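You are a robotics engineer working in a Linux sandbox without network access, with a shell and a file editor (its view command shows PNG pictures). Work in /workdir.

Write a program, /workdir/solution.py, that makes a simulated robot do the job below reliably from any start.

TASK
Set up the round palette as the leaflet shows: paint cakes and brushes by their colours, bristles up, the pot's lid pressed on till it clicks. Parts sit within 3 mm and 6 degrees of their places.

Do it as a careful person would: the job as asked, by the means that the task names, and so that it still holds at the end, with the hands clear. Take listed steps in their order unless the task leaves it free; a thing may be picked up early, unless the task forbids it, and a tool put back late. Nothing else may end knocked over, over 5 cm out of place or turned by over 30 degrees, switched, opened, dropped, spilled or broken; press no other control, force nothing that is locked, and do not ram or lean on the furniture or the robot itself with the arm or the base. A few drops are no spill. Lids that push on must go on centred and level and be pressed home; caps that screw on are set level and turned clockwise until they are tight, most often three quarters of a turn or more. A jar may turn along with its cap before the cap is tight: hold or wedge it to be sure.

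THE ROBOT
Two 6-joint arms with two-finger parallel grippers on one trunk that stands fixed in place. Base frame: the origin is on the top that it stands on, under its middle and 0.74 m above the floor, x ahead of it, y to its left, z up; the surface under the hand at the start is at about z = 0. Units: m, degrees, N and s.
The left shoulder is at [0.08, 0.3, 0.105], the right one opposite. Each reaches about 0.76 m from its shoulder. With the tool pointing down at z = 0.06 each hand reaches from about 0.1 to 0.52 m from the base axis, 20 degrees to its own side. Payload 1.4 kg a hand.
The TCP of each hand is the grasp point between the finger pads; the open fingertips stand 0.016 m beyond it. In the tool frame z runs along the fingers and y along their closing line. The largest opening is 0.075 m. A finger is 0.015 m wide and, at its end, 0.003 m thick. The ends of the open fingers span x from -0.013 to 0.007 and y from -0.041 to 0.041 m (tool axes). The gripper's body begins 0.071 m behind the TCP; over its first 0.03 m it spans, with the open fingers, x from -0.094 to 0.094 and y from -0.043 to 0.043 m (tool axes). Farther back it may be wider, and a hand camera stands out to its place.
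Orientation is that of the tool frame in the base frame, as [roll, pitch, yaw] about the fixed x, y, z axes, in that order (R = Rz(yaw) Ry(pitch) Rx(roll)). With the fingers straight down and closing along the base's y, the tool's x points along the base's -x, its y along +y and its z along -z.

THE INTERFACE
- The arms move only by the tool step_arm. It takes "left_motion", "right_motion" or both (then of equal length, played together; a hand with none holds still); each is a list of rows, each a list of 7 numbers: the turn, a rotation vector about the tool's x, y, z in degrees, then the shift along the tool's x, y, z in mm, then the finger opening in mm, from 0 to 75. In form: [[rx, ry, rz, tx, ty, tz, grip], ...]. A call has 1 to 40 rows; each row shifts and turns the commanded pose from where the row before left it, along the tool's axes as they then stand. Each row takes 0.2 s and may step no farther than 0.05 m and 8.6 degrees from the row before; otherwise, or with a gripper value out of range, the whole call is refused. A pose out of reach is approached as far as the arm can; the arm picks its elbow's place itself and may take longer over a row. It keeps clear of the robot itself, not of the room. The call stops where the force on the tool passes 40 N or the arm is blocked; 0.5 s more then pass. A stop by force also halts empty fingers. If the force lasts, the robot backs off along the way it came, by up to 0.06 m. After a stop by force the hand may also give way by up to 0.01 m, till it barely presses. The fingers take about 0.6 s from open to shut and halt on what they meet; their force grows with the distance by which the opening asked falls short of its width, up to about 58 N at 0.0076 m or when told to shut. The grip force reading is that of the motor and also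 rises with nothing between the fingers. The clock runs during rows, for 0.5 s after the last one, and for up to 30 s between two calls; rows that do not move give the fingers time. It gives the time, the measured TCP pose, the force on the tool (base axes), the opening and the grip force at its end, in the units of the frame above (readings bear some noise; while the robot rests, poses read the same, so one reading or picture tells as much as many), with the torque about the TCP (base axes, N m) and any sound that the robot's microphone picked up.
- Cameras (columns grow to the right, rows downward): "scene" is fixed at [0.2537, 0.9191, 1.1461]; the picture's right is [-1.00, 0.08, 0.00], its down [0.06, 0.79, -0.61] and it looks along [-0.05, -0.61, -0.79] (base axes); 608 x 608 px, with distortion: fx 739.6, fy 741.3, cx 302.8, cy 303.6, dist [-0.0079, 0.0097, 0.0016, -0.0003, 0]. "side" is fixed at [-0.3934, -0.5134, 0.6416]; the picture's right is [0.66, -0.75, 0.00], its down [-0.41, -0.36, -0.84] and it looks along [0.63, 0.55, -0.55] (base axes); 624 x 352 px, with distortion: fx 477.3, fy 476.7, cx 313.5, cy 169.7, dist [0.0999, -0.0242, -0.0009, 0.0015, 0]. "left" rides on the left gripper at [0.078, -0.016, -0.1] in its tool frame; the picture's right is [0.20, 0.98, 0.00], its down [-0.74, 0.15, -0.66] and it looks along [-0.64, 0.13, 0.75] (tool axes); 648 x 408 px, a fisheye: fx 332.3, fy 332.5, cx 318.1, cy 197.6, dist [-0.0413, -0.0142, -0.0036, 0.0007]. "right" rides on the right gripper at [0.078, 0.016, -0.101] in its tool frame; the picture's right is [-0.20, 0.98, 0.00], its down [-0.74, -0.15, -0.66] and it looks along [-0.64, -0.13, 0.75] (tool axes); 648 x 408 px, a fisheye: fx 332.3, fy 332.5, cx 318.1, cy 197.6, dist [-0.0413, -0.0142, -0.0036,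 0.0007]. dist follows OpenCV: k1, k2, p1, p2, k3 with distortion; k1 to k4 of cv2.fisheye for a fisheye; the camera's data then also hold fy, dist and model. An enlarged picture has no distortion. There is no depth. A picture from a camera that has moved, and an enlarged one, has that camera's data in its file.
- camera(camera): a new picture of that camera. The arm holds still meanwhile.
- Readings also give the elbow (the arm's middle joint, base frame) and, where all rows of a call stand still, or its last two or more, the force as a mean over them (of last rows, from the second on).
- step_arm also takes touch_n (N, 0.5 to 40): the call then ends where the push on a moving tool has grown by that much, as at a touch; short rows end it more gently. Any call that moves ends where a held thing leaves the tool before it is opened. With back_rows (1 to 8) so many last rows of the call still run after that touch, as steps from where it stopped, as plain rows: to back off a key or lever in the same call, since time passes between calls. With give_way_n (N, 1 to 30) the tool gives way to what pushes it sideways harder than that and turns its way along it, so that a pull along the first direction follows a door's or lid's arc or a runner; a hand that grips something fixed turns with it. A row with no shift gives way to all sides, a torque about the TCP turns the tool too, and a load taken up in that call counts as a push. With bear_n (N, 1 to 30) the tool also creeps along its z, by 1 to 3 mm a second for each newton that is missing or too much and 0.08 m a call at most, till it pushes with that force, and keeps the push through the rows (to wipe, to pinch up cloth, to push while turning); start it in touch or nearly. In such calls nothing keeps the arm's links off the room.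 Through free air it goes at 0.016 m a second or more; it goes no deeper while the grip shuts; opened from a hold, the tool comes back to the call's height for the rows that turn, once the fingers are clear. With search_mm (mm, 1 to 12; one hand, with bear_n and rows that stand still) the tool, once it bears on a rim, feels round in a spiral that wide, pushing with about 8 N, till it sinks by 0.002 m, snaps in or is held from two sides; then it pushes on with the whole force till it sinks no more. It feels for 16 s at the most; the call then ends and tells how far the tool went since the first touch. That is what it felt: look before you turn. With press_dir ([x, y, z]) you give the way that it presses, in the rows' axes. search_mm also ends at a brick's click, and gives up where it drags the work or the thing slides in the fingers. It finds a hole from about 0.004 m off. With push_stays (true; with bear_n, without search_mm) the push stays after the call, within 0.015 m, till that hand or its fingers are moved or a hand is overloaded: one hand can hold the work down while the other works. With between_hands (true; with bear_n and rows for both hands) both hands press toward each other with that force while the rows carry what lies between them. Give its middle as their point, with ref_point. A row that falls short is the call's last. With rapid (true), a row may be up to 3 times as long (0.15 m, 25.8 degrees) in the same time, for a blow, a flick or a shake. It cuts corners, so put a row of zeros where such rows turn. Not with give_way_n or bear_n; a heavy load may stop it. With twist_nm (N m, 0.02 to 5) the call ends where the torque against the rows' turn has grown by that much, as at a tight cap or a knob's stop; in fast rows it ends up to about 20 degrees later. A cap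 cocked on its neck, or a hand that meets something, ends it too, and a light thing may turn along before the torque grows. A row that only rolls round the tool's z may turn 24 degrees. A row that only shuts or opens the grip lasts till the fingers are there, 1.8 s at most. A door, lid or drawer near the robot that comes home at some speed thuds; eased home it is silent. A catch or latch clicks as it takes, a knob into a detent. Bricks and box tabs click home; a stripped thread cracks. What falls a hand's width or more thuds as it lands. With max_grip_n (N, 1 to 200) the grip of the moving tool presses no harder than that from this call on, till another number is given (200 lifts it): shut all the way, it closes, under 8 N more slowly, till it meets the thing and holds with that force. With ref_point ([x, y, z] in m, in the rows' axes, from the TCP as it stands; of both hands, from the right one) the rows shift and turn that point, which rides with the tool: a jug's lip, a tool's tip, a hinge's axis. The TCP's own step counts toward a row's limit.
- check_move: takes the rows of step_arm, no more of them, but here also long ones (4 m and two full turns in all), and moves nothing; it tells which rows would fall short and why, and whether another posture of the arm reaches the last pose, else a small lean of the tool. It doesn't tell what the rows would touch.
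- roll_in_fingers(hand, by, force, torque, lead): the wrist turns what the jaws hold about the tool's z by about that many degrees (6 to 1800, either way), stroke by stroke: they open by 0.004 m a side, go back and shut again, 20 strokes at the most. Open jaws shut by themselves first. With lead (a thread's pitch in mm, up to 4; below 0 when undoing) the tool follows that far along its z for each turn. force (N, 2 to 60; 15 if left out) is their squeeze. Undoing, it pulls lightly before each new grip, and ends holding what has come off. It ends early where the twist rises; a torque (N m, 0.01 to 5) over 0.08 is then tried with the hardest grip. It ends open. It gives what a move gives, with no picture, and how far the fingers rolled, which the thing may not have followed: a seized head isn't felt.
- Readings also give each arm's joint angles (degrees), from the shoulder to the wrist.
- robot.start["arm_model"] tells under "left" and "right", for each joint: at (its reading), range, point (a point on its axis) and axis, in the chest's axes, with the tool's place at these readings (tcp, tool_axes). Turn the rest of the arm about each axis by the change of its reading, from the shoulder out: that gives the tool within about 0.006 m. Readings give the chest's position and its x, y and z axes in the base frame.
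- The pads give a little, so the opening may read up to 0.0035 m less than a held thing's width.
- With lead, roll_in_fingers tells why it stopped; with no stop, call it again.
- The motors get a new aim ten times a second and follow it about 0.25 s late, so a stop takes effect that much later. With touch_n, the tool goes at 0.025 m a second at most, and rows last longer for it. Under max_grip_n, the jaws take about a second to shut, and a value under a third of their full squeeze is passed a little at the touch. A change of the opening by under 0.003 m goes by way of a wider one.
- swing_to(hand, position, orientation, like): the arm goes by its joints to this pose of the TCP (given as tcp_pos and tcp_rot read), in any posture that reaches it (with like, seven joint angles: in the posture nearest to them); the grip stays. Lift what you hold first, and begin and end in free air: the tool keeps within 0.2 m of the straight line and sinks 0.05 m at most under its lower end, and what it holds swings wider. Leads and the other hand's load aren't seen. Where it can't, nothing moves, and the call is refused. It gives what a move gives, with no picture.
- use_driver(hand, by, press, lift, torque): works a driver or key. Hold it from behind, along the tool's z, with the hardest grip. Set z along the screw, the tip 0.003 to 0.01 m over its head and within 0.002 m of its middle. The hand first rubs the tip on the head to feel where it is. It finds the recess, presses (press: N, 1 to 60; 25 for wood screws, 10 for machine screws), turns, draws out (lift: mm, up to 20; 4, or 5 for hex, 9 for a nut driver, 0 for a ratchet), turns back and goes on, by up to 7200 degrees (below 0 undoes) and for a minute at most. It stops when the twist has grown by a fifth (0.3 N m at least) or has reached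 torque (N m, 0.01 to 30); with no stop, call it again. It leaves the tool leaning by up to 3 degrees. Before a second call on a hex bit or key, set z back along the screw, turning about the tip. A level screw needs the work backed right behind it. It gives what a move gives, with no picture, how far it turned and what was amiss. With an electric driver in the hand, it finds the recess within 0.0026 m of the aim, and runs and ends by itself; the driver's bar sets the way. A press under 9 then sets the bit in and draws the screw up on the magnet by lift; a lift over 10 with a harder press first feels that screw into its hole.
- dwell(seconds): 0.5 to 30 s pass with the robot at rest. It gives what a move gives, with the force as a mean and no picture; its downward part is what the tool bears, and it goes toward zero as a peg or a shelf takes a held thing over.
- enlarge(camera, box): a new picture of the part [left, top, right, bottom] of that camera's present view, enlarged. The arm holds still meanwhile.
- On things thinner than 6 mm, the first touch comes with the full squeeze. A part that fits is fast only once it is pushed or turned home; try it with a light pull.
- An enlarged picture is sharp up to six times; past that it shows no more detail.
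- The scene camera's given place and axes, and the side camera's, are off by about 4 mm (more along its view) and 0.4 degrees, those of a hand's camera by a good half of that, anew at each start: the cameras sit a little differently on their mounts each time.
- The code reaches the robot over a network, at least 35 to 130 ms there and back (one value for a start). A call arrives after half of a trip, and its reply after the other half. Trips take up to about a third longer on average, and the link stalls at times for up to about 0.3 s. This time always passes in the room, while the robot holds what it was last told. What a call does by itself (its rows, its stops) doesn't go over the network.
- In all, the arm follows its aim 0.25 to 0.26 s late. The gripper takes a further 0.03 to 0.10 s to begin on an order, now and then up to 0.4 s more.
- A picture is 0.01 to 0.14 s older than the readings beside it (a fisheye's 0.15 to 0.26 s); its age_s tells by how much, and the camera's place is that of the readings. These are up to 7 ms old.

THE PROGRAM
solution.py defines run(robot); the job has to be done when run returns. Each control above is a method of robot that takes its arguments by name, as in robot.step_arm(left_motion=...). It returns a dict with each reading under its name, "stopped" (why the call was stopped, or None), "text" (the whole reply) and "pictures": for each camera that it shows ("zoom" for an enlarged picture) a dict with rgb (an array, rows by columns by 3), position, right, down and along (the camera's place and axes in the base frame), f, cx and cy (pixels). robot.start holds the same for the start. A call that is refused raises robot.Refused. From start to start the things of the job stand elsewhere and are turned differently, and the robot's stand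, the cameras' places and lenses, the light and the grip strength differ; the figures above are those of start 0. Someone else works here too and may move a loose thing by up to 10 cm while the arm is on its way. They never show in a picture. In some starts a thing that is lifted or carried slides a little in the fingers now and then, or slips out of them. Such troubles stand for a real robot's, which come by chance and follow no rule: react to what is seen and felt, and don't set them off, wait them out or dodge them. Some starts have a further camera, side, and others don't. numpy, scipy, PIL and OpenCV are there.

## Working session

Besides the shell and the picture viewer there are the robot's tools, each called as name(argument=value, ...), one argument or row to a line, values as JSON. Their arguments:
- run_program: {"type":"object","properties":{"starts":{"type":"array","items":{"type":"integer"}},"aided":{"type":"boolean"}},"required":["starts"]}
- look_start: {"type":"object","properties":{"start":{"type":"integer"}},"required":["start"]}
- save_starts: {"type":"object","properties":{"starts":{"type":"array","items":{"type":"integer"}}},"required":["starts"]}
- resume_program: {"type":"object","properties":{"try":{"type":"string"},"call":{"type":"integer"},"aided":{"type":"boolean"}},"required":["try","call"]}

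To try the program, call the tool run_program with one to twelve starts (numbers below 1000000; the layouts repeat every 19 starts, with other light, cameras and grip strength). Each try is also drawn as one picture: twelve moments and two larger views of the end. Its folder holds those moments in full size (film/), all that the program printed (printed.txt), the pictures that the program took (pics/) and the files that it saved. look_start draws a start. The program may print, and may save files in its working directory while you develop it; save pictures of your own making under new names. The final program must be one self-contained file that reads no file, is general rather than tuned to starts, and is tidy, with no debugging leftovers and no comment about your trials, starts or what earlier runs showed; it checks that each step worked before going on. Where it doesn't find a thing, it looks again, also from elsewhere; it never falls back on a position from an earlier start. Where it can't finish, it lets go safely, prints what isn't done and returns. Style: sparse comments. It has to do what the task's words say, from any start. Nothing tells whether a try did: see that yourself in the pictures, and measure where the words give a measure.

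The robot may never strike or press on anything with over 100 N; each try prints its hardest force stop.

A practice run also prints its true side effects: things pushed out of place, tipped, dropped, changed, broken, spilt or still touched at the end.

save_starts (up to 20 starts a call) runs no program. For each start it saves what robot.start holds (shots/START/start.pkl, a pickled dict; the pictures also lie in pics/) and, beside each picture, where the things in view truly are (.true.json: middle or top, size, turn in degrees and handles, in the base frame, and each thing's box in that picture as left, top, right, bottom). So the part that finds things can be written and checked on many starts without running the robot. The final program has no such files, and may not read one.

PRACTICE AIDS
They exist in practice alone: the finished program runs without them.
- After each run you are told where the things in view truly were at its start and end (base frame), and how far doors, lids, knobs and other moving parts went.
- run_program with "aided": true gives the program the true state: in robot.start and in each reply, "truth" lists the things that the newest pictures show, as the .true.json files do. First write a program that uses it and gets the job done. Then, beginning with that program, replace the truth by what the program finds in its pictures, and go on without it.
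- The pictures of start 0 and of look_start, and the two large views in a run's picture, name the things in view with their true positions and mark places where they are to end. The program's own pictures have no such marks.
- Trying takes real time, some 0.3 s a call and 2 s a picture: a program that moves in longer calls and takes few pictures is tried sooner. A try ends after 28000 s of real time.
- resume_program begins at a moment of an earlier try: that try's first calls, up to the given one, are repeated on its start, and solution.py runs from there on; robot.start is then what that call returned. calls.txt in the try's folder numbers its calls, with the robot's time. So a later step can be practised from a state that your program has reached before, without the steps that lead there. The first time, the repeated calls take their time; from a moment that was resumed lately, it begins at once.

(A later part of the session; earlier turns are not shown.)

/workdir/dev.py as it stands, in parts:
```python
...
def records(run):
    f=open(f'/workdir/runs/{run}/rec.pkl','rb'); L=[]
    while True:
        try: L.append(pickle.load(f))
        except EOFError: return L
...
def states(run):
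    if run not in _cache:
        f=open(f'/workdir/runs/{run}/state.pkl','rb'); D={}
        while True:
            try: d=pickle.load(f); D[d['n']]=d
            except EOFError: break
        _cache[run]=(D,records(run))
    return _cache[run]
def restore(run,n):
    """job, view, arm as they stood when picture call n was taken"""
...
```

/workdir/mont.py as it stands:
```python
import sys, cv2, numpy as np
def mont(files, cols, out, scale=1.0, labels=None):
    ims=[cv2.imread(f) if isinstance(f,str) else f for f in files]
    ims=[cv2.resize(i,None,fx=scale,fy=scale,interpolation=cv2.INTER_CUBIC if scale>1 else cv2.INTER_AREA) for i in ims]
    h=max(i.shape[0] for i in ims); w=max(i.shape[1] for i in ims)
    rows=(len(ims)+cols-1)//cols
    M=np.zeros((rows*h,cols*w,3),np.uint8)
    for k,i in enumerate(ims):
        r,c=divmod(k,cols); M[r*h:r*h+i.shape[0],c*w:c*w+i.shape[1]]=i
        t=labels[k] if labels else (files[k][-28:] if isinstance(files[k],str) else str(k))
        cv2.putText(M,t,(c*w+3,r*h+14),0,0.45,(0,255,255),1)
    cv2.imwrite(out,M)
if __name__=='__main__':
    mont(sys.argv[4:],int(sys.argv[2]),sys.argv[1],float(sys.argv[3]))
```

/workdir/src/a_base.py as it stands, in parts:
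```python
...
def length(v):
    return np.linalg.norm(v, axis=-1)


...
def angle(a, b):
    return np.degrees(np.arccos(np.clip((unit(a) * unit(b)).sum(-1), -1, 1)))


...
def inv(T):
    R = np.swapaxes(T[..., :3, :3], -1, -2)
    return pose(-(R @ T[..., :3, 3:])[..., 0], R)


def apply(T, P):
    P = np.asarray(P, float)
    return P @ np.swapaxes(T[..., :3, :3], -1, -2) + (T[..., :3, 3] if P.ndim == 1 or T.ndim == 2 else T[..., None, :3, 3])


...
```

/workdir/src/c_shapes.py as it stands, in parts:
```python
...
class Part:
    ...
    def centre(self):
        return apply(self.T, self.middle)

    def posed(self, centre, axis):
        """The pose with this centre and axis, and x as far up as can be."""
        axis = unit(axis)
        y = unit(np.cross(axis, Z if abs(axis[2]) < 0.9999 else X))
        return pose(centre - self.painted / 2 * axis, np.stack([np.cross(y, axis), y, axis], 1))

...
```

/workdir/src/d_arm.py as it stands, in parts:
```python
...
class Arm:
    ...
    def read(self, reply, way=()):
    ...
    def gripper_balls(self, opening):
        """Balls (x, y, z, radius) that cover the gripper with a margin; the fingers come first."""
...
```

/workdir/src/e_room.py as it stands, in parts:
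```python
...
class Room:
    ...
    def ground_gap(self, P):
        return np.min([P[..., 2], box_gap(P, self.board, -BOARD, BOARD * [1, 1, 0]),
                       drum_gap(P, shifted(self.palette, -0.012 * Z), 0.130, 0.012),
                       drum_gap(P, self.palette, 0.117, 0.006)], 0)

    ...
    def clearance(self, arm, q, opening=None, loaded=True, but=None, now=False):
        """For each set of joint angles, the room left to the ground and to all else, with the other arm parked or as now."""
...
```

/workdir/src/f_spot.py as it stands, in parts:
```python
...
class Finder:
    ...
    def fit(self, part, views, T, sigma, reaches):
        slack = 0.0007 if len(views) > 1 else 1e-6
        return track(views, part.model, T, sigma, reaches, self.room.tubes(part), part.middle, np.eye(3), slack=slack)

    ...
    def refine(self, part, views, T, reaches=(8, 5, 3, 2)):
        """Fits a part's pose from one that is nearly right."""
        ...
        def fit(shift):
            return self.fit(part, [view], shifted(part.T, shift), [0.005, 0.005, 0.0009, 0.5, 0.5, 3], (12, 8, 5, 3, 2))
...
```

```bash
cd /workdir && ls runs | head -80 && ls v | head -60 && cat chk.py ctx.sh pics.py
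```

```text
002_start2
003_start2
004_start0
004_start4
005_start12
005_start4
006_start14
006_start3
006_start4
007_start4
007_start9
008_start15
008_start18
009_start0
009_start15
009_start18
009_start9
010_start0
010_start4
011_start0
011_start4
011_start5
011_start9
012_start19
012_start20
012_start21
012_start22
012_start23
012_start24
012_start25
012_start26
012_start27
012_start28
012_start29
012_start30
013_start3
013_start9
014_start31
014_start32
014_start33
014_start34
014_start35
014_start36
014_start37
014_start42
014_start43
014_start44
014_start46
014_start48
a.png
b.png
c.png
cal5.pkl
cal6.pkl
h0.pkl
h1.pkl
w1.txt
w2.txt
from dev import *
for run in sorted(r for r in os.listdir('runs') if r.startswith(sys.argv[1])):
    L=records(run); last=[r for _,_,r in L if isinstance(r,dict) and r.get('truth')]
    heard=[(n,r['heard']) for n,(_,_,r) in enumerate(L) if isinstance(r,dict) and r.get('heard')]
    stops=[(n,r['stopped'][:90]) for n,(_,_,r) in enumerate(L) if isinstance(r,dict) and r.get('stopped')]
    fmax=max(length(np.array(r[h+'_wrist_force'])) for _,_,r in L if isinstance(r,dict) and 'left_wrist_force' in r for h in('left','right'))
    s=''
    if last:
        t=[r for r in last[-30:] if len(r['truth'])>=16]
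        t=(t or last)[-1]['truth']; s='n %d tilts %s'%(len(t),sorted({(x['name'].split()[-1],x['tilt']) for x in t if x['tilt']>1}))
    print(run,s,heard,stops,'Fmax %.0f'%fmax)
#!/bin/bash
# ctx.sh RUN REGEX before after
grep -m${5:-1} -B${3:-10} -A${4:-4} -E "$2" runs/$1/dev.log | python3 -c "
import sys,re
for l in sys.stdin:
    l=re.sub(r'np.float64|array','',l); l=re.sub(r'(-?\d+\.\d{3,})',lambda m:('%.3f' if abs(float(m[1]))<.7 and ('found' in l or 'examine' in l or 'orient' in l or 'gripped' in l) else '%.1f')%float(m[1]),l); print(re.sub(r'\[ ','[',re.sub(r' +',' ',l)).rstrip()[:150])"
from dev import *
def calls(run): return [l.split()[-1] for l in open(f'/workdir/runs/{run}/calls.txt')]
def picnums(run,a,b):
    c=calls(run); return [n for n in range(a,min(b,len(c))+1) if c[n-1] in('camera','enlarge')]
if __name__=='__main__':
    run=sys.argv[1]; ims=[]; ns=[]
    for spec in sys.argv[2].split(','):
        a,b=(map(int,spec.split('-')) if '-' in spec else (int(spec),)*2)
        ns+=picnums(run,a,b)
    for n in ns:
        im=picfile(run,n)['rgb'][...,::-1].copy()
        if im.shape[:2]!=(408,648):
            im=cv2.resize(im,(int(im.shape[1]*408/im.shape[0]),408),interpolation=cv2.INTER_AREA)[:,:648]; im=cv2.copyMakeBorder(im,0,0,0,648-im.shape[1],cv2.BORDER_CONSTANT)
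        cv2.putText(im,str(n),(40,24),0,.8,(255,255,255),2); ims.append(im)
    print(ns); mont(ims,int(sys.argv[3]) if len(sys.argv)>3 else 2,'v/a.png',float(sys.argv[4]) if len(sys.argv)>4 else 1.0)
```

View /workdir/start0/pics/000_side.png

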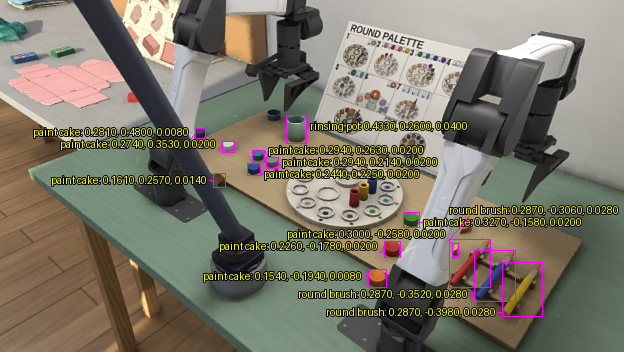

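```bash
cd /workdir && ls runs/002_start2 runs/002_start2/pics | head -50; ls pics | head; ./ctx.sh 014_start33 "did not go in" 75 3
```

```text
runs/002_start2:
calls.txt
film
film.png
pics
printed.txt
solution.py

runs/002_start2/pics:
000_left.json
000_left.png
000_right.json
000_right.png
000_scene.json
000_scene.png
000_side.json
000_side.png
001_zoom.json
001_zoom.png
002_zoom.json
002_zoom.png
003_zoom.json
003_zoom.png
004_zoom.json
004_zoom.png
005_zoom.json
005_zoom.png
006_zoom.json
006_zoom.png
007_zoom.json
007_zoom.png
008_zoom.json
008_zoom.png
009_zoom.json
009_zoom.png
010_zoom.json
010_zoom.png
011_zoom.json
011_zoom.png
012_zoom.json
012_zoom.png
013_zoom.json
013_zoom.png
014_zoom.json
014_zoom.png
015_left.json
015_left.png
found grey cake (([0.301, -0.006, 0.02 ]), 'tilt 0') ['0.88'] 11
found black cake (([0.158, 0.116, 0.009]), 'tilt 92') ['0.69', '0.14'] 11
found brown cake (([0.228, 0.042, 0.02 ]), 'tilt 0') ['0.92', '-0.10', '0.03', '-0.29'] 11
found blue brush (([0.27 , -0.555, 0.028 ]), 'tilt 90') ['0.61'] 11
 examine pink cake 0.86 colour 0.3 [0.138 0.207 0.004] 13.0
===== pink cake call 77 cost 48 ('right', True, 0.0, ([79., 32., 93., 23., -2., -1.]), ([20., 17., 104., 41., 4., 11.]))
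 confirm pink cake 0.46 colour 0.4 [3.5 8.1 0.2] 0.1
 confirm pink cake 0.45 colour 0.7 [-2.0 1.7 0.32 ] 0.1
 lower 5.7 [0.0 -0.1 6.7] [0.7 -0.3 0.6]
 lower -0.0 [0.6 1.4 0.9] [1.1 -0.4 4.7]
 gripped 0.029 [-0.684 1.6 0.238] [-0.2 0.3 4. ]
 held 0.88 [4.4 -0.3 -9.7 -0.0 12.6 0.0] 0.0
 check palette 0.96 301 [-0.1 -0.0 0.0]
 held 0.88 [-0.2 -0.05 0.3 -0.0 0.6 0.0] 0.0
 palette 0.93 116 [0.1 0.1 -0.3 -0.1 0.0 -0.2]
 off [-0.3 0.8 25.1] call 92
 held 0.87 [-0.4 -0.3 0.1 -0.0 0.1 -0.0] 0.0
 palette 0.92 96 [0.3 0.2 -0.2 -0.1 0.0 -0.2]
 off [0.3 0.9 10.9] call 94
 lower -0.7 [-0.3 -0.3 2.8] [-6. 0.1 13.7]
 held 0.76 [-1.3 -0.3 1.6 -0.1 0.2 0.1] 0.0
 palette 0.90 88 [0.1 0.5 0.0 -0.1 -0.1 -0.2]
 off [1.9 -0.4 6.4] call 97
 held 0.87 [1.6 0.4 -1.4 0.0 -0.2 0.0] 0.0
 palette 0.91 102 [0.1 0.8 -0.0 -0.1 -0.1 -0.1]
 off [-0.9 -0.3 11.6] call 99
 lower -0.7 [-1.4 -0.1 2.4] [-2.4 -0.4 5.5]
 held 0.77 [-0.5 -0.1 0.3 -0.0 0.5 0.0] 0.0
 palette 0.93 99 [0.4 0.0 0.1 -0.1 -0.1 -0.2]
 off [-2.8 0.2 10.1] call 102
 held 0.86 [-0.0 0.2 -0.1 -0.0 -0.2 0.0] 0.0
 palette 0.91 95 [0.3 0.2 -0.2 -0.1 -0.0 -0.2]
 off [-0.3 0.1 12.3] call 104
 lower -0.7 [-0.4 -0.6 2.7] [-4.9 -2.2 10.2]
 held 0.76 [0.3 -0.1 0.0 0.0 -0.1 -0.0 ] 0.0
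 palette 0.91 87 [0.3 0.6 -0.2 -0.1 -0.1 -0.2]
 off [4.3 -0.1 8.3 ] call 107
 held 0.90 [0.0 0.4 -0.2 -0.0 -0.2 0.0] 0.0
 palette 0.91 102 [-0.0 1.1 -0.1 -0.1 -0.1 -0.1]
 off [0.6 0.4 12.1] call 109
 lower -0.7 [0.1 -0.5 2.3] [-2.8 -0.3 8.3]
 held 0.80 [0.0 -0.3 -0.2 0.1 0.7 -0.1] 0.0
 palette 0.90 98 [0.0 0.5 0.1 -0.1 -0.0 -0.2 ]
 off [-2.6 -2.6 9.6] call 112
 held 0.86 [0.1 0.2 0.4 0.0 -0.1 -0.0] 0.0
 palette 0.93 97 [0.4 0.5 -0.2 -0.1 -0.0 -0.2]
 off [0.5 -0.1 12.4] call 114
 lower -0.7 [-1.0 0.5 2.2] [-4.7 -3.2 9.1]
 held 0.76 [0.1 -0.4 -0.4 0.0 0.0 -0.0] 0.0
 palette 0.92 87 [-0.1 0.7 -0.2 -0.1 -0.1 -0.1]
 off [0.1 4.2 8.4] call 117
 held 0.88 [-0.1 0.2 -0.2 0.0 -0.1 -0.0] 0.0
 palette 0.91 100 [0.5 0.4 -0.1 -0.1 -0.1 -0.2]
 off [-0.5 -0.2 11.5] call 119
 lower -0.7 [-0.8 -0.0 3.1] [-3. -0.2 8.1]
 held 0.76 [-0.0 0.1 0.4 0.0 0.2 -0.0] 0.0
 palette 0.91 92 [0.4 0.5 0.0 -0.1 -0.0 -0.1]
 off [-4.6 -3.2 7.6 ] call 122
 held 0.97 [-0.3 -0.0 0.4 -0.0 0.1 0.0] 0.0
 palette 0.92 83 [0.1 0.8 -0.3 -0.2 -0.1 -0.2]
 off [2.1 0.4 13.4] call 124
 held 0.90 [0.3 0.0 -0.2 0.0 -0.2 -0.0 ] 0.0
 palette 0.90 87 [0.2 0.5 -0.5 -0.0 -0.2 -0.2]
 off [-1.7 -0.5 9.9] call 126
 held 0.90 [0.2 -0.1 -0.1 -0.0 -0.1 0.0] 0.0
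 palette 0.92 85 [0.1 0.8 -0.3 -0.1 -0.1 -0.2]
 off [-0.7 0.2 11.2 ] call 128
 lower -0.7 [0.1 0.1 2.4] [-5.3 -2.1 8.6]
 held 0.88 [0.0 -0.3 0.1 -0.0 -0.1 -0.0] 0.0
 palette 0.94 81 [0.2 0.7 -0.2 -0.1 -0.1 -0.2]
 off [9.1 2.2 9.4] call 131
 held 0.89 [-0.1 0.1 -0.3 0.0 0.1 -0.0] 0.0
 palette 0.92 105 [0.0 0.8 -0.1 -0.1 -0.1 -0.1]
 off [0.9 -0.2 12.1] call 133
 lower -0.7 [0.9 -0.2 3.0] [-1.6 -0.8 4.6]
SETBACK pink cake it did not go in call 135
 held 0.87 [-0.1 0.2 0.5 -0.1 0.3 0.0] 0.0
 lower 10.0 [-0.7 0.5 11.2] [-0.3 -0.1 0.5]
 lower 2.2 [-0.0 0.3 2.9] [-1.9 -0.1 -0.7]
```

```bash
cd /workdir && python3 pics.py 014_start33 72-98 3 0.7; python3 - <<'E'
from dev import *
L=records('014_start33')
for n in (0,76,80,83,86,88,90,92,94,97,99):
    r=L[n][2]
    if isinstance(r,dict) and r.get('truth'):
        for t in r['truth']:
            p=np.array(t.get('middle') or t.get('top') or t.get('pos'))
            if 'cake' in t['name'] and (length(p[:2]-[.138,.207])<.03 or length(p[:2]-[.412,-.167])<.03): print(n,L[n][0],{k:v for k,v in t.items() if k!='box'})
E
```

```text
[74, 77, 80, 82, 89, 90, 92, 94, 97]Traceback (most recent call last):
  File "<stdin>", line 8, in <module>
IndexError: too many indices for array: array is 0-dimensional, but 1 were indexed
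```

View /workdir/v/a.png

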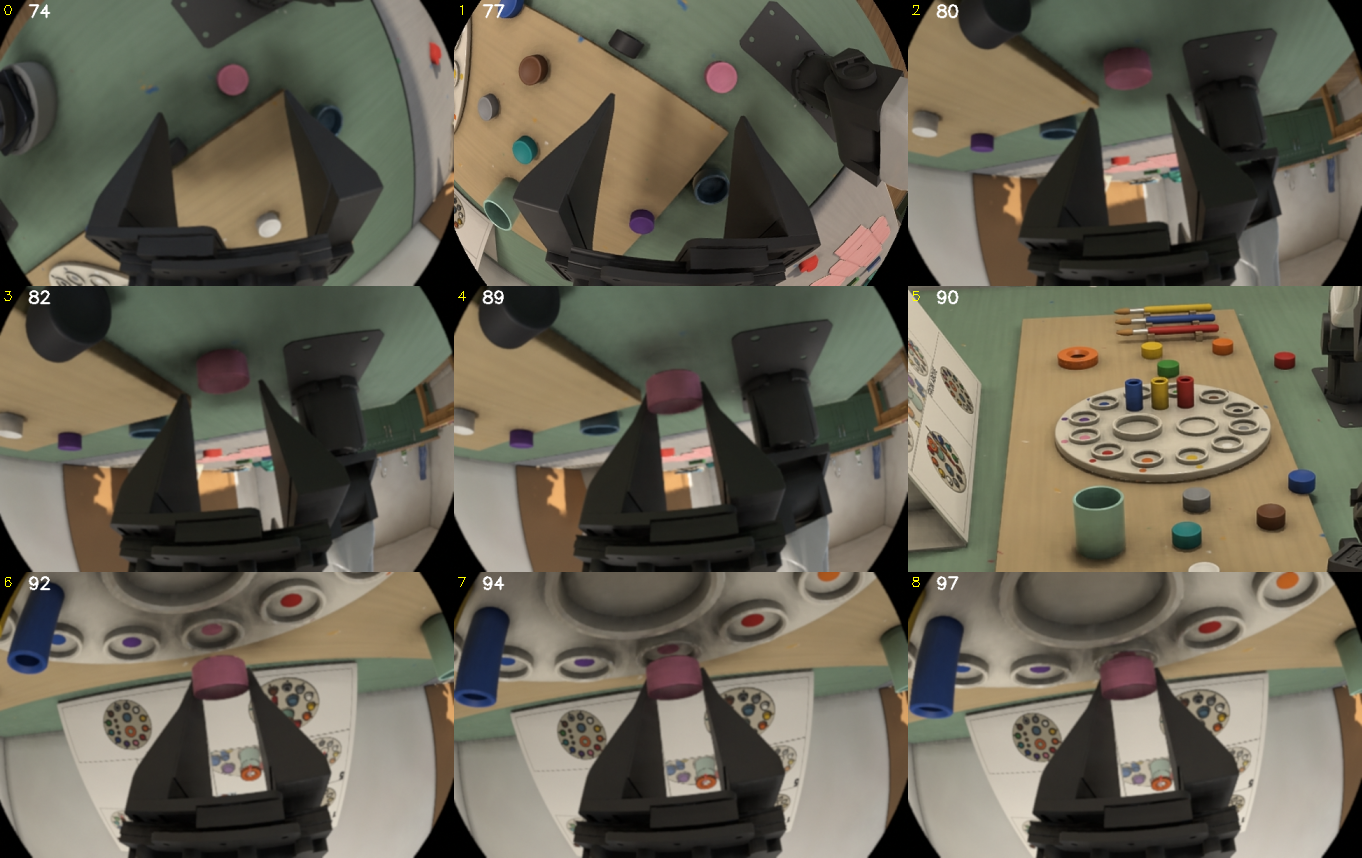

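```bash
cd /workdir && cat dev.py; python3 - <<'E'
from dev import *
L=records('014_start33')
for t in L[0][2]['truth']: print(t)
E
```

```text
import glob,pickle,json,sys,time,os
import numpy as np, cv2
from mont import mont
for _f in sorted(glob.glob('/workdir/src/*.py')): exec(compile(open(_f).read(),_f,'exec'))
np.set_printoptions(precision=3,suppress=True,linewidth=170)
OY={k:o for o,ks in {0:(0,3),-.1:(4,6,7,10,12,16,17,18),-.2:(1,2,5,8,11,13,14,15),.1:(9,)}.items() for k in ks}
def shot(k): return pickle.load(open(f'/workdir/shots/{k}/start.pkl','rb'))
def bgr(v): return np.ascontiguousarray(v.rgb[...,::-1])
def overlay(v,items,sc=1,im=None,tubes=()):
    if im is None: im=cv2.resize(bgr(v),None,fx=sc,fy=sc,interpolation=cv2.INTER_CUBIC)
    for model,T in items:
        P,uv,n,t,w=expected_edges(v,model,T,tubes)
        for p in (uv+.5)*sc-.5: cv2.circle(im,(int(p[0]*8),int(p[1]*8)),6,(255,0,255),-1,cv2.LINE_AA,3)
    return im
def crop(im,c,half):
    c=np.int32(c); im=cv2.copyMakeBorder(im,half,half,half,half,cv2.BORDER_CONSTANT); c=np.clip(c,0,np.array(im.shape[1::-1])-2*half); return im[c[1]:c[1]+2*half,c[0]:c[0]+2*half]
def picfile(run,n):
    n=sum(l.split()[-1] in('camera','enlarge') for l in open(f'/workdir/runs/{run}/calls.txt').readlines()[:n])
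    f=sorted((f for f in glob.glob(f'/workdir/runs/{run}/pics/*.png') if '/000_' not in f),key=lambda f:int(os.path.basename(f).split('_')[0]))[n-1]; p=json.load(open(f[:-3]+'json')); p['rgb']=cv2.imread(f)[...,::-1].copy(); return p
def records(run):
    f=open(f'/workdir/runs/{run}/rec.pkl','rb'); L=[]
    while True:
        try: L.append(pickle.load(f))
        except EOFError: return L
class End(BaseException): pass
class Replay:
    replay=True
    class Refused(Exception): pass
    def __init__(s,run,upto=10**9):
        s.run=run; s.L=records(run); s.n=0; s.upto=upto; s.files=sorted((f for f in glob.glob(f'/workdir/runs/{run}/pics/*.png') if not os.path.basename(f).startswith('000_')),key=lambda f:int(os.path.basename(f).split('_')[0])); s.k=0
        s.start=s.L[0][2]
        for c,p in s.start['pictures'].items(): p['rgb']=cv2.imread(f'/workdir/runs/{run}/pics/000_{c}.png')[...,::-1].copy()
    def __getattr__(s,name):
        def call(**k):
            s.n+=1
            if s.n>=len(s.L) or s.n>s.upto: raise End('end of record at %d'%s.n)
            nm,kk,r=s.L[s.n]
            if nm!=name or set(kk)!=set(k): raise End('diverged at %d: %s vs %s'%(s.n,nm,name))
            if isinstance(r,str): raise s.Refused(r)
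            r=dict(r); r['pictures']={c:dict(p) for c,p in r['pictures'].items()}
            for p in r['pictures'].values(): p['rgb']=cv2.imread(s.files[s.k])[...,::-1].copy(); s.k+=1
            return r
        return call
def dbg(*a): print(*a)
class Stub:
    def __init__(s,start): s.start=start
_cache={}
def states(run):
    if run not in _cache:
        f=open(f'/workdir/runs/{run}/state.pkl','rb'); D={}
        while True:
            try: d=pickle.load(f); D[d['n']]=d
            except EOFError: break
        _cache[run]=(D,records(run))
    return _cache[run]
def restore(run,n):
    """job, view, arm as they stood when picture call n was taken"""
    D,L=states(run); d=D[n]; start=L[0][2]
    for c,p in start['pictures'].items():
        if 'rgb' not in p: p['rgb']=cv2.imread(f'/workdir/runs/{run}/pics/000_{c}.png')[...,::-1].copy()
    job=Job(Stub(start)); room=job.room; room.palette,room.board=d['palette'],d['board']; job.sight.fixes=d['fixes']; job.sight.known=d['known']
    for p,s in zip(job.parts,d['parts']): p.__dict__.update(s)
    job.by={p.name:p for p in job.parts}; own=None
    for a,s in zip(job.arms,d['arms']):
        for k in('q','lash','width','opening','reading','grasp'): setattr(a,k,s[k])
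        a.rest=s.get('rest',room.TUCKED+np.eye(6)[0]*60*SIDE[a.hand])
        a.held=job.by.get(s['held']); a.cal.state=s['state']; a.cal.mount=s['mount']; a.cal.sightings=[0]*s['n']
        if a.hand==d['kind']: own=a
    v=View(picfile(run,n)); v.T=d['T']; v.lens=d['lens']; v.n=n; job.sight.mask_robot(v,own); job.sight.balance(v); v.truth=L[n][2].get('truth')
    return job,v,own
def tile(v,p,f,label,size=260):
    P,uv,n,t,w=expected_edges(v,p.model,f.T,()); e,c=find_edges(v,uv,n,t,2); h=size//2
    mid=v.project(apply(f.T,p.middle)); half=int(max(np.ptp(uv,axis=0).max()*.8,20)); sc=h/half
    M=np.array([[sc,0,h-sc*mid[0]],[0,sc,h-sc*mid[1]]]); im=cv2.warpAffine(bgr(v),M,(size,size),flags=cv2.INTER_CUBIC)
    for q,g in zip((uv-mid)*sc+h,c/(1+(e/.9)**4)): cv2.circle(im,tuple(int(x) for x in q),1,(0,255,0) if g>.6 else (0,255,255) if g>.3 else (0,0,255),-1)
    cv2.putText(im,'%s %.2f %d'%(label,f.share,f.count),(22,14),0,.45,(255,255,255),1); return im
{'name': 'paint cake', 'centre': [0.314, -0.448, 0.02], 'size': [0.03, 0.03, 0.016], 'yaw': 142.0, 'tilt': 0, 'foot_top_z': [0.012, 0.028]}
{'name': 'paint cake', 'centre': [0.213, -0.449, 0.02], 'size': [0.03, 0.03, 0.016], 'yaw': 48.0, 'tilt': 0, 'foot_top_z': [0.012, 0.028]}
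{'name': 'paint cake', 'centre': [0.129, -0.414, 0.008], 'size': [0.03, 0.03, 0.016], 'yaw': 139.0, 'tilt': 0, 'foot_top_z': [0.0, 0.016]}
{'name': 'paint cake', 'centre': [0.132, 0.205, 0.008], 'size': [0.03, 0.03, 0.016], 'yaw': -15.0, 'tilt': 0, 'foot_top_z': [0.0, 0.016]}
{'name': 'paint cake', 'centre': [0.318, 0.232, 0.02], 'size': [0.03, 0.03, 0.016], 'yaw': 175.0, 'tilt': 0, 'foot_top_z': [0.012, 0.028]}
{'name': 'paint cake', 'centre': [0.177, -0.03, 0.02], 'size': [0.03, 0.03, 0.016], 'yaw': 179.0, 'tilt': 0, 'foot_top_z': [0.012, 0.028]}
{'name': 'paint cake', 'centre': [0.313, 0.067, 0.02], 'size': [0.03, 0.03, 0.016], 'yaw': -91.0, 'tilt': 0, 'foot_top_z': [0.012, 0.028]}
{'name': 'paint cake', 'centre': [0.297, -0.377, 0.02], 'size': [0.03, 0.03, 0.016], 'yaw': -90.0, 'tilt': 0, 'foot_top_z': [0.012, 0.028]}
{'name': 'paint cake', 'centre': [0.223, 0.042, 0.02], 'size': [0.03, 0.03, 0.016], 'yaw': 120.0, 'tilt': 0, 'foot_top_z': [0.012, 0.028]}
{'name': 'paint cake', 'centre': [0.156, 0.114, 0.015], 'size': [0.03, 0.03, 0.016], 'yaw': -89.0, 'tilt': 90, 'foot_top_z': [-0.002, 0.032]}
{'name': 'paint cake', 'centre': [0.296, -0.005, 0.02], 'size': [0.03, 0.03, 0.016], 'yaw': -90.0, 'tilt': 0, 'foot_top_z': [0.012, 0.028]}
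{'name': 'paint cake', 'centre': [0.304, 0.146, 0.02], 'size': [0.03, 0.03, 0.016], 'yaw': -180.0, 'tilt': 0, 'foot_top_z': [0.012, 0.028]}
{'name': 'round brush', 'centre': [0.287, -0.552, 0.028], 'size': [0.012, 0.012, 0.15], 'yaw': -90.0, 'tilt': 90, 'foot_top_z': [0.022, 0.034]}
{'name': 'round brush', 'centre': [0.287, -0.598, 0.028], 'size': [0.012, 0.012, 0.15], 'yaw': -90.0, 'tilt': 90, 'foot_top_z': [0.022, 0.034]}
{'name': 'round brush', 'centre': [0.287, -0.506, 0.028], 'size': [0.012, 0.012, 0.15], 'yaw': -90.0, 'tilt': 90, 'foot_top_z': [0.022, 0.034]}
{'name': 'rinsing pot', 'centre': [0.399, 0.064, 0.04], 'size': [0.05, 0.05, 0.056], 'yaw': 107.0, 'tilt': 0, 'foot_top_z': [0.012, 0.068]}
```

```bash
cd /workdir && cat > t21.py <<'E'
from dev import *
import dev
dev.dbg=lambda *a:None
job,v1,a1=restore('014_start33',74); job,v2,a2=restore('014_start33',77)
print(a1.hand,a2.hand,v1.eye,v2.eye, a1.q,a2.q)
p=job.by['pink cake']; F=job.finder; print('prior',p.centre,angle(p.T[:3,2],Z))
print('angle between',angle(v1.eye-p.centre,v2.eye-p.centre))
for vs in([v1],[v2],[v1,v2]):
    f=F.fit(p,vs,p.posed(np.r_[p.centre[:2],.008],Z),[.01,.01,.0005,.01,.01,1],(14,9,5,3,2)); print(len(vs),'upright',apply(f.T,p.middle),f.share)
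    f=F.refine(p,vs,p.T,(14,9,5,3,2)); print('   refine',apply(f.T,p.middle),angle(f.T[:3,2],Z),f.share)
E
python3 t21.py; grep -h "examine" runs/014_*/dev.log | awk '{print}' | sed -E 's/ +/ /g' | head -100
```

```text
right left [0.099 0.173 0.235] [0.143 0.143 0.226] [ 66.185  33.741  70.296  67.053 -21.642  90.191] [-26.395 -11.668 122.655  77.46   12.808 -49.585]
prior [0.133 0.205 0.003] 12.473127759331716
angle between 13.021046211401966
1 upright [0.138 0.206 0.008] 0.6880160711446062
   refine [0.14  0.207 0.004] 7.578181938659374 0.9757278444121239
1 upright [0.136 0.204 0.008] 0.865463204381273
   refine [0.136 0.204 0.008] 2.3645060366573138e-05 0.864166105757492
2 upright [0.137 0.205 0.008] 0.7758311029471723
   refine [0.138 0.207 0.004] 13.0191162229659 0.8645545415409156
 examine blue brush 0.78 colour 0.8 [ 0.2581 -0.4601 0.0281] 90.0
 examine yellow brush 0.78 colour 0.4 [ 0.2577 -0.5057 0.028 ] 90.0
 examine red brush 0.90 colour 0.5 [ 0.2566 -0.4131 0.028 ] 90.0
 examine pink cake 0.81 colour 0.5 [0.2234 0.2687 0.0132] 33.5
 examine red cake 0.89 colour 0.5 [ 0.1516 -0.3808 0.0133] 31.4
 examine purple cake 0.87 colour 0.3 [0.2878 0.2671 0.0136] 32.5
 examine purple cake 0.91 colour 0.4 [0.3003 0.0567 0.0199] 0.0
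 examine blue brush 0.70 colour 0.9 [ 0.2557 -0.544 0.0281] 90.0
 examine yellow brush 0.86 colour 0.5 [ 0.2548 -0.5895 0.0281] 90.0
 examine red brush 0.83 colour 0.6 [ 0.255 -0.4968 0.0279] 90.0
 examine pink cake 0.86 colour 0.3 [0.1379 0.2074 0.0035] 13.0
 examine black cake 0.94 colour 0.5 [0.1607 0.1136 0.0153] 91.9
 examine lid 0.89 colour 0.8 [ 0.4662 -0.3611 0.0183] 0.0
 examine blue brush 0.74 colour 0.4 [ 0.271 -0.5554 0.028 ] 90.0
 examine yellow brush 0.85 colour 0.4 [ 0.2702 -0.6006 0.028 ] 90.0
 examine red brush 0.75 colour 0.6 [ 0.2699 -0.5083 0.028 ] 90.0
 examine red brush 0.80 colour 0.8 [ 0.2905 -0.2444 0.0765] 0.2
 examine pink cake 0.80 colour 0.3 [0.1545 0.195 0.014 ] 43.1
 examine red cake 0.96 colour 0.3 [ 0.2837 -0.3706 0.0201] 0.0
 examine blue brush 0.85 colour 0.6 [ 0.2552 -0.5486 0.028 ] 90.0
 examine yellow brush 0.88 colour 0.6 [ 0.2554 -0.5944 0.028 ] 90.0
 examine red brush 0.82 colour 0.6 [ 0.2547 -0.5018 0.0279] 90.0
 examine orange cake 0.86 colour 0.4 [ 0.1449 -0.3529 0.0079] 0.0
 examine pot 0.87 colour 0.4 [0.3883 0.0767 0.04 ] 0.0
 examine blue brush 0.74 colour 0.7 [ 0.2581 -0.4592 0.0279] 90.0
 examine yellow brush 0.91 colour 0.5 [ 0.2559 -0.5042 0.0281] 90.0
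 examine red brush 0.85 colour 0.5 [ 0.2567 -0.4122 0.028 ] 90.0
 examine pink cake 0.81 colour 0.4 [0.1624 0.273 0.0146] 35.5
 examine pink cake 0.89 colour 0.4 [0.2186 0.0735 0.0198] 0.0
 examine yellow cake 0.81 colour 0.1 [ 0.2916 -0.339 0.0201] 0.0
 examine purple cake 0.93 colour 0.3 [0.2666 0.3659 0.0135] 31.5
 examine blue brush 0.81 colour 0.8 [ 0.2607 -0.4489 0.0279] 90.0
 examine yellow brush 0.85 colour 0.3 [ 0.2605 -0.4956 0.028 ] 90.0
 examine red brush 0.87 colour 0.4 [ 0.2614 -0.4026 0.0279] 90.0
 examine blue brush 0.85 colour 0.9 [ 0.2657 -0.445 0.0282] 90.0
 examine yellow brush 0.88 colour 0.5 [ 0.2656 -0.4915 0.028 ] 90.0
 examine red brush 0.90 colour 0.5 [ 0.2651 -0.3996 0.0279] 90.0
 examine pink cake 0.82 colour 0.8 [0.1376 0.3448 0.0148] 90.2
 examine pink cake 0.65 colour 0.5 [0.2161 0.0859 0.0256] 90.5
 examine orange cake 0.86 colour 0.3 [ 0.2361 -0.3484 0.0201] 0.0
 examine blue brush 0.73 colour 0.8 [ 0.2503 -0.4467 0.0282] 90.0
 examine yellow brush 0.89 colour 0.4 [ 0.2515 -0.4929 0.0279] 90.0
 examine red brush 0.79 colour 0.6 [ 0.2507 -0.3998 0.0281] 90.0
 examine orange cake 0.93 colour 0.7 [ 0.1609 -0.4396 0.0144] 89.4
 examine dish 0.83 colour 1.0 [0.1575 0.1627 0.0152] 18.2
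 examine lid 0.94 colour 0.8 [ 0.3572 -0.1808 0.0824] 6.8
 examine blue brush 0.68 colour 1.1 [ 0.2734 -0.555 0.028 ] 90.0
 examine yellow brush 0.87 colour 0.7 [ 0.2731 -0.6004 0.0281] 90.0
 examine red brush 0.87 colour 0.6 [ 0.2732 -0.5085 0.0279] 90.0
 examine blue brush 0.69 colour 0.9 [ 0.2592 -0.4563 0.028 ] 90.0
 examine yellow brush 0.91 colour 0.5 [ 0.2594 -0.5033 0.0279] 90.0
 examine red brush 0.86 colour 0.2 [ 0.2597 -0.4114 0.0279] 90.0
 examine red cake 0.94 colour 0.1 [ 0.1499 -0.3276 0.0079] 0.0
 examine orange cake 0.93 colour 0.3 [ 0.1634 -0.4314 0.0132] 34.4
 examine purple cake 0.97 colour 0.7 [0.2615 0.2635 0.0161] 90.0
 examine blue brush 0.80 colour 1.1 [ 0.2664 -0.5605 0.0282] 90.0
 examine yellow brush 0.85 colour 0.7 [ 0.2661 -0.6071 0.0281] 90.0
 examine red brush 0.80 colour 0.5 [ 0.2665 -0.5143 0.0279] 90.0
 examine blue brush 0.80 colour 0.6 [ 0.2781 -0.4423 0.0281] 90.0
 examine yellow brush 0.85 colour 0.5 [ 0.2776 -0.4886 0.028 ] 90.0
 examine yellow brush 0.63 colour 0.2 [ 0.3874 -0.3186 0.0181] 90.0
 examine red brush 0.84 colour 0.5 [ 0.2766 -0.397 0.028 ] 90.0
```

```bash
cd /workdir && grep -h "confirm" runs/014_*/dev.log | awk '{for(i=1;i<=NF;i++) if($i=="colour") print substr($(i-1),1,3)}' | sort | uniq -c; grep -E "confirm [a-z ]+ 0\.[0-6]" runs/014_*/dev.log runs/012_*/dev.log | sed -E 's/ +/ /g; s/runs\///; s/\/dev.log//' | cut -c1-120
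```

```text
      4 0.0
      1 0.1
      2 0.4
      5 0.6
     45 0.7
    220 0.8
    208 0.9
014_start31: confirm white cake 0.68 colour 0.1 [-0.5034 1.0828 -0.0645] 0.1
014_start32: confirm purple cake 0.00 colour 6.5 [-0.0589 -0.4474 0.0033] 0.0
014_start33: confirm pink cake 0.46 colour 0.4 [3.4829 8.1275 0.2024] 0.1
014_start33: confirm pink cake 0.45 colour 0.7 [-1.9949 1.656 0.32 ] 0.1
014_start33: confirm pot 0.67 colour 0.8 [ 0.2995 -0.1216 0.1712] 0.1
014_start33: confirm lid 0.00 colour 3.2 [-0.5822 0.3361 0.0069] 0.0
014_start34: confirm red cake 0.00 colour 4.0 [-0.0567 0.0381 -0.0003] 0.0
014_start35: confirm pot 0.11 colour 2.8 [-3.9269 -1.7124 -0.2281] 0.0
014_start42: confirm orange cake 0.07 colour 3.1 [-5.4953 0.4179 -0.0245] 0.0
014_start43: confirm dish 0.68 colour 0.8 [ 4.1556 -0.1251 1.1661] 0.2
014_start43: confirm dish 0.66 colour 0.6 [-1.4632 0.6759 0.6902] 0.2
014_start48: confirm white cake 0.68 colour 0.3 [ 0.1241 0.1055 -0.2238] 0.1
012_start19: confirm lid 0.03 colour 3.1 [ 0.0042 -3.1524 -0.0745] 0.0
012_start20: confirm pink cake 0.00 colour 4.1 [-1.1825 0.7691 0.0227] 0.0
012_start21: confirm pink cake 0.69 colour 0.4 [ 1.0761 -1.33 -0.6386] 0.0
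012_start21: confirm pink cake 0.69 colour 0.4 [-0.8052 0.0295 -0.8464] 0.1
012_start23: confirm pink cake 0.56 colour 0.7 [-0.2819 -0.0797 0.2645] 0.4
012_start23: confirm pink cake 0.57 colour 1.1 [-0.0976 0.1483 0.1753] 1.3
012_start23: confirm red cake 0.01 colour 3.9 [4.1032 2.9553 0.1091] 0.0
012_start23: confirm blue brush 0.68 colour 0.6 [-1.6682 -3.6288 0.3803] 0.2
012_start23: confirm blue brush 0.64 colour 0.5 [-0.4111 -0.2002 0.3273] 0.1
012_start24: confirm red cake 0.01 colour 3.9 [-0.6399 3.261 -0.0107] 0.0
012_start24: confirm yellow brush 0.69 colour 0.1 [0.2916 0.5034 0.3995] 0.9
012_start26: confirm orange cake 0.55 colour 0.4 [3.1461 0.0168 0.4812] 0.1
012_start26: confirm orange cake 0.58 colour 0.5 [-0.3457 -1.0785 0.534 ] 0.1
012_start26: confirm teal cake 0.00 colour 6.3 [0.0551 0.5536 0.0002] 0.0
012_start27: confirm pot 0.69 colour 2.7 [ 0.4325 -0.3563 -1.3487] 0.2
012_start28: confirm orange cake 0.69 colour 0.3 [ 0.477 -0.3924 0.3059] 0.3
012_start28: confirm dish 0.69 colour 1.0 [ 0.2327 0.0337 -0.1472] 0.1
012_start29: confirm dish 0.68 colour 1.6 [1.8508 1.9385 0.572 ] 0.1
012_start29: confirm dish 0.57 colour 1.9 [-0.8179 0.374 0.3438] 0.1
012_start30: confirm black cake 0.00 colour 3.4 [ 0.3751 0.1347 -0.003 ] 0.0
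```

```bash
cd /workdir && ./ctx.sh 014_start35 "SETBACK" 9 1 4; echo; ./ctx.sh 014_start46 "SETBACK" 9 1 4
```

```text
 off [0.2 -1.0 23.6] call 108
 held 0.91 [0.1 -0.0 0.2 -0.0 0.1 0.0] 0.0
 palette 0.95 198 [0.0 -0.1 0.2 -0.0 0.1 -0.1]
 off [-1.0 -0.3 10.4] call 110
 lower -0.7 [0.6 0.4 -1.1 ] [-1.7 -2.3 -1.1]
 palette 0.94 217 [-0.2 -0.1 0.6 -0.1 0.1 0.0]
 seated red cake 0.93 38 [0.5 0.1 -0.2] tilt 0.4 colour 0.5 call 114
===== orange cake call 114 cost 64 ('right', True, 0.0, ([6., -16., 147., 61., 10., -35.]), ([62., 30., 87., 59., 17., -89.]))
TEXT call 115 ["right hand out of reach, approached as far as the arm can: row 20 (row 20: the arm would meet the robot's body; short by 0.0 m and 0.0
SETBACK orange cake the hand would meet the arm's base call 115
===== orange cake call 116 cost 79 ('right', True, 0.0, ([-56., -11., 143., 61., -7., 21.]), ([62., 30., 87., 59., 17., -89.]))
 confirm orange cake 0.88 colour 0.3 [0.4 -0.4 -0.1] 0.1
 confirm orange cake 0.89 colour 0.6 [-0.4 -0.5 0.0] 0.1
 lower 5.6 [0.1 0.8 6.4] [0.4 0.7 1.4]
 lower -0.0 [0.5 0.9 3.9] [-1.5 -6.7 15.3]
SETBACK orange cake the fingers did not get round it call 122
 examine orange cake 0.86 colour 0.4 [0.145 -0.353 0.008] 0.0
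--
 held 0.89 [-0.2 -0.2 -0.0 -0.0 0.1 0.0 ] 0.0
 palette 0.89 137 [-0.4 -0.6 0.2 -0.0 -0.0 -0.1]
 off [0.0 0.0 9.3] call 369
 lower -0.7 [0.5 -0.2 0.4] [-0.7 1. -0.4]
 palette 0.92 145 [-0.2 -0.7 0.2 -0.0 0.0 -0.0]
 seated dish 0.83 64 [-0.2 -0.5 -0.3] tilt 0.2 colour 1.6 call 373
===== pot call 373 cost 29 ('left', True, 0.1, ([-27., 37., 69., 56., -5., -18.]), ([-53., 38., 63., 59., -1., -4.]))
 confirm pot 0.11 colour 2.8 [-3.9 -1.7 -0.2] 0.0
unfound pot False [] 1
SETBACK pot it has been moved call 375
found pot (([0.388, 0.077, 0.040]), 'tilt 0') ['0.80', '0.53'] 1

 off [-0.16 0.8 10.3] call 93
 lower -0.7 [0.6 -0.1 -0.1] [-1.5 -0.3 0.5]
 palette 0.97 162 [0.2 -0.3 -0.0 -0.1 -0.1 -0.1]
 seated pink cake 0.79 31 [-0.6 -0.4 0.1] tilt 1.3 colour 0.5 call 97
===== red cake call 97 cost 38 ('right', True, 0.0, ([-26., -23., 147., 62., -2., 25.]), ([38., 23., 96., 62., 6., -91.]))
 confirm red cake 0.93 colour 0.3 [-0.1 -0.7 -0.3] 0.1
 confirm red cake 0.91 colour 0.3 [-0.1 0.0 -0.1] 0.1
 lower 7.5 [-0.6 0.5 8.2] [0.1 -0.8 -0.6]
 lower -0.0 [-0.7 0.7 3.1] [1.3 -4.3 21.5]
SETBACK red cake the fingers did not get round it call 103
 examine red cake 0.94 colour 0.1 [0.150 -0.328 0.008] 0.0
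```

```bash
cd /workdir && python3 pics.py 014_start46 99-108 2 1; cat > t22.py <<'E'
from dev import *
for run,n0,n1,name in(('014_start46',102,103,'red cake'),('014_start35',120,122,'orange cake')):
    D,L=states(run); n=max(k for k in D if k<=n0); job,v,arm=restore(run,n); p=job.by[name]; room=job.room
    arm.read(L[n1][2]); T=arm.tool
    print(run,n,'board frame: cake',apply(inv(room.board),p.centre),'board',room.board[:3,3])
    balls,f=arm.gripper_balls(arm.opening); P=apply(T,balls[:f,:3]); g=room.ground_gap(P)-balls[:f,3]; k=g.argsort()[:4]
    print(np.c_[apply(inv(room.board),P[k]),g[k]]*1e3)
    print('tips',apply(inv(room.board),apply(T,[[x,s*arm.opening/2,.0158] for s in(-1,1) for x in(.004,-.007)]))*1e3)
    print('other',room.clearance(arm,arm.q[None],but=p), L[n1][2]['text'][-200:])
E
python3 t22.py
```

```text
[99, 101, 106, 108]
014_start46 101 board frame: cake [-0.19  -0.129 -0.004] board [ 0.34  -0.198  0.012]
[[-164.381 -120.384    3.126    3.076]
 [-166.753 -122.379    3.116    4.536]
 [-168.945 -116.639   -2.012    5.945]
 [-168.945 -116.639   -2.012    5.945]]
tips [[-211.197 -137.872   -1.038]
 [-204.152 -146.245   -2.16 ]
 [-177.522 -109.553   -0.896]
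 [-170.476 -117.926   -2.018]]
other (array([0.003]), array([0.003])) 56, -0.2631, 0.3487]
right joints allow a turn about the tool's z of: [0.0, -10.0]
chest position: [-0.0, -0.0001, 0.1052]
chest axes: [[1.0, 0.0, 0.0001], [0.0, 1.0, -0.0002], [-0.0001, 0.0002, 1.0]]
014_start35 120 board frame: cake [-0.187 -0.256 -0.004] board [ 0.333 -0.098  0.012]
[[-164.553 -255.563   -0.478    1.553]
 [-164.553 -255.563   -0.478    1.553]
 [-165.516 -250.427    1.237    2.803]
 [-162.259 -262.018    3.308    2.966]]
tips [[-206.79  -252.769    2.709]
 [-204.864 -263.041   -0.721]
 [-168.445 -245.655    2.939]
 [-166.519 -255.928   -0.49 ]]
other (array([0.002]), array([0.004])) 387, -0.2742, 0.3648]
right joints allow a turn about the tool's z of: [30.0, -10.0]
chest position: [-0.0002, 0.0, 0.105]
chest axes: [[1.0, 0.0, 0.0001], [0.0, 1.0, -0.0002], [-0.0001, 0.0002, 1.0]]
```

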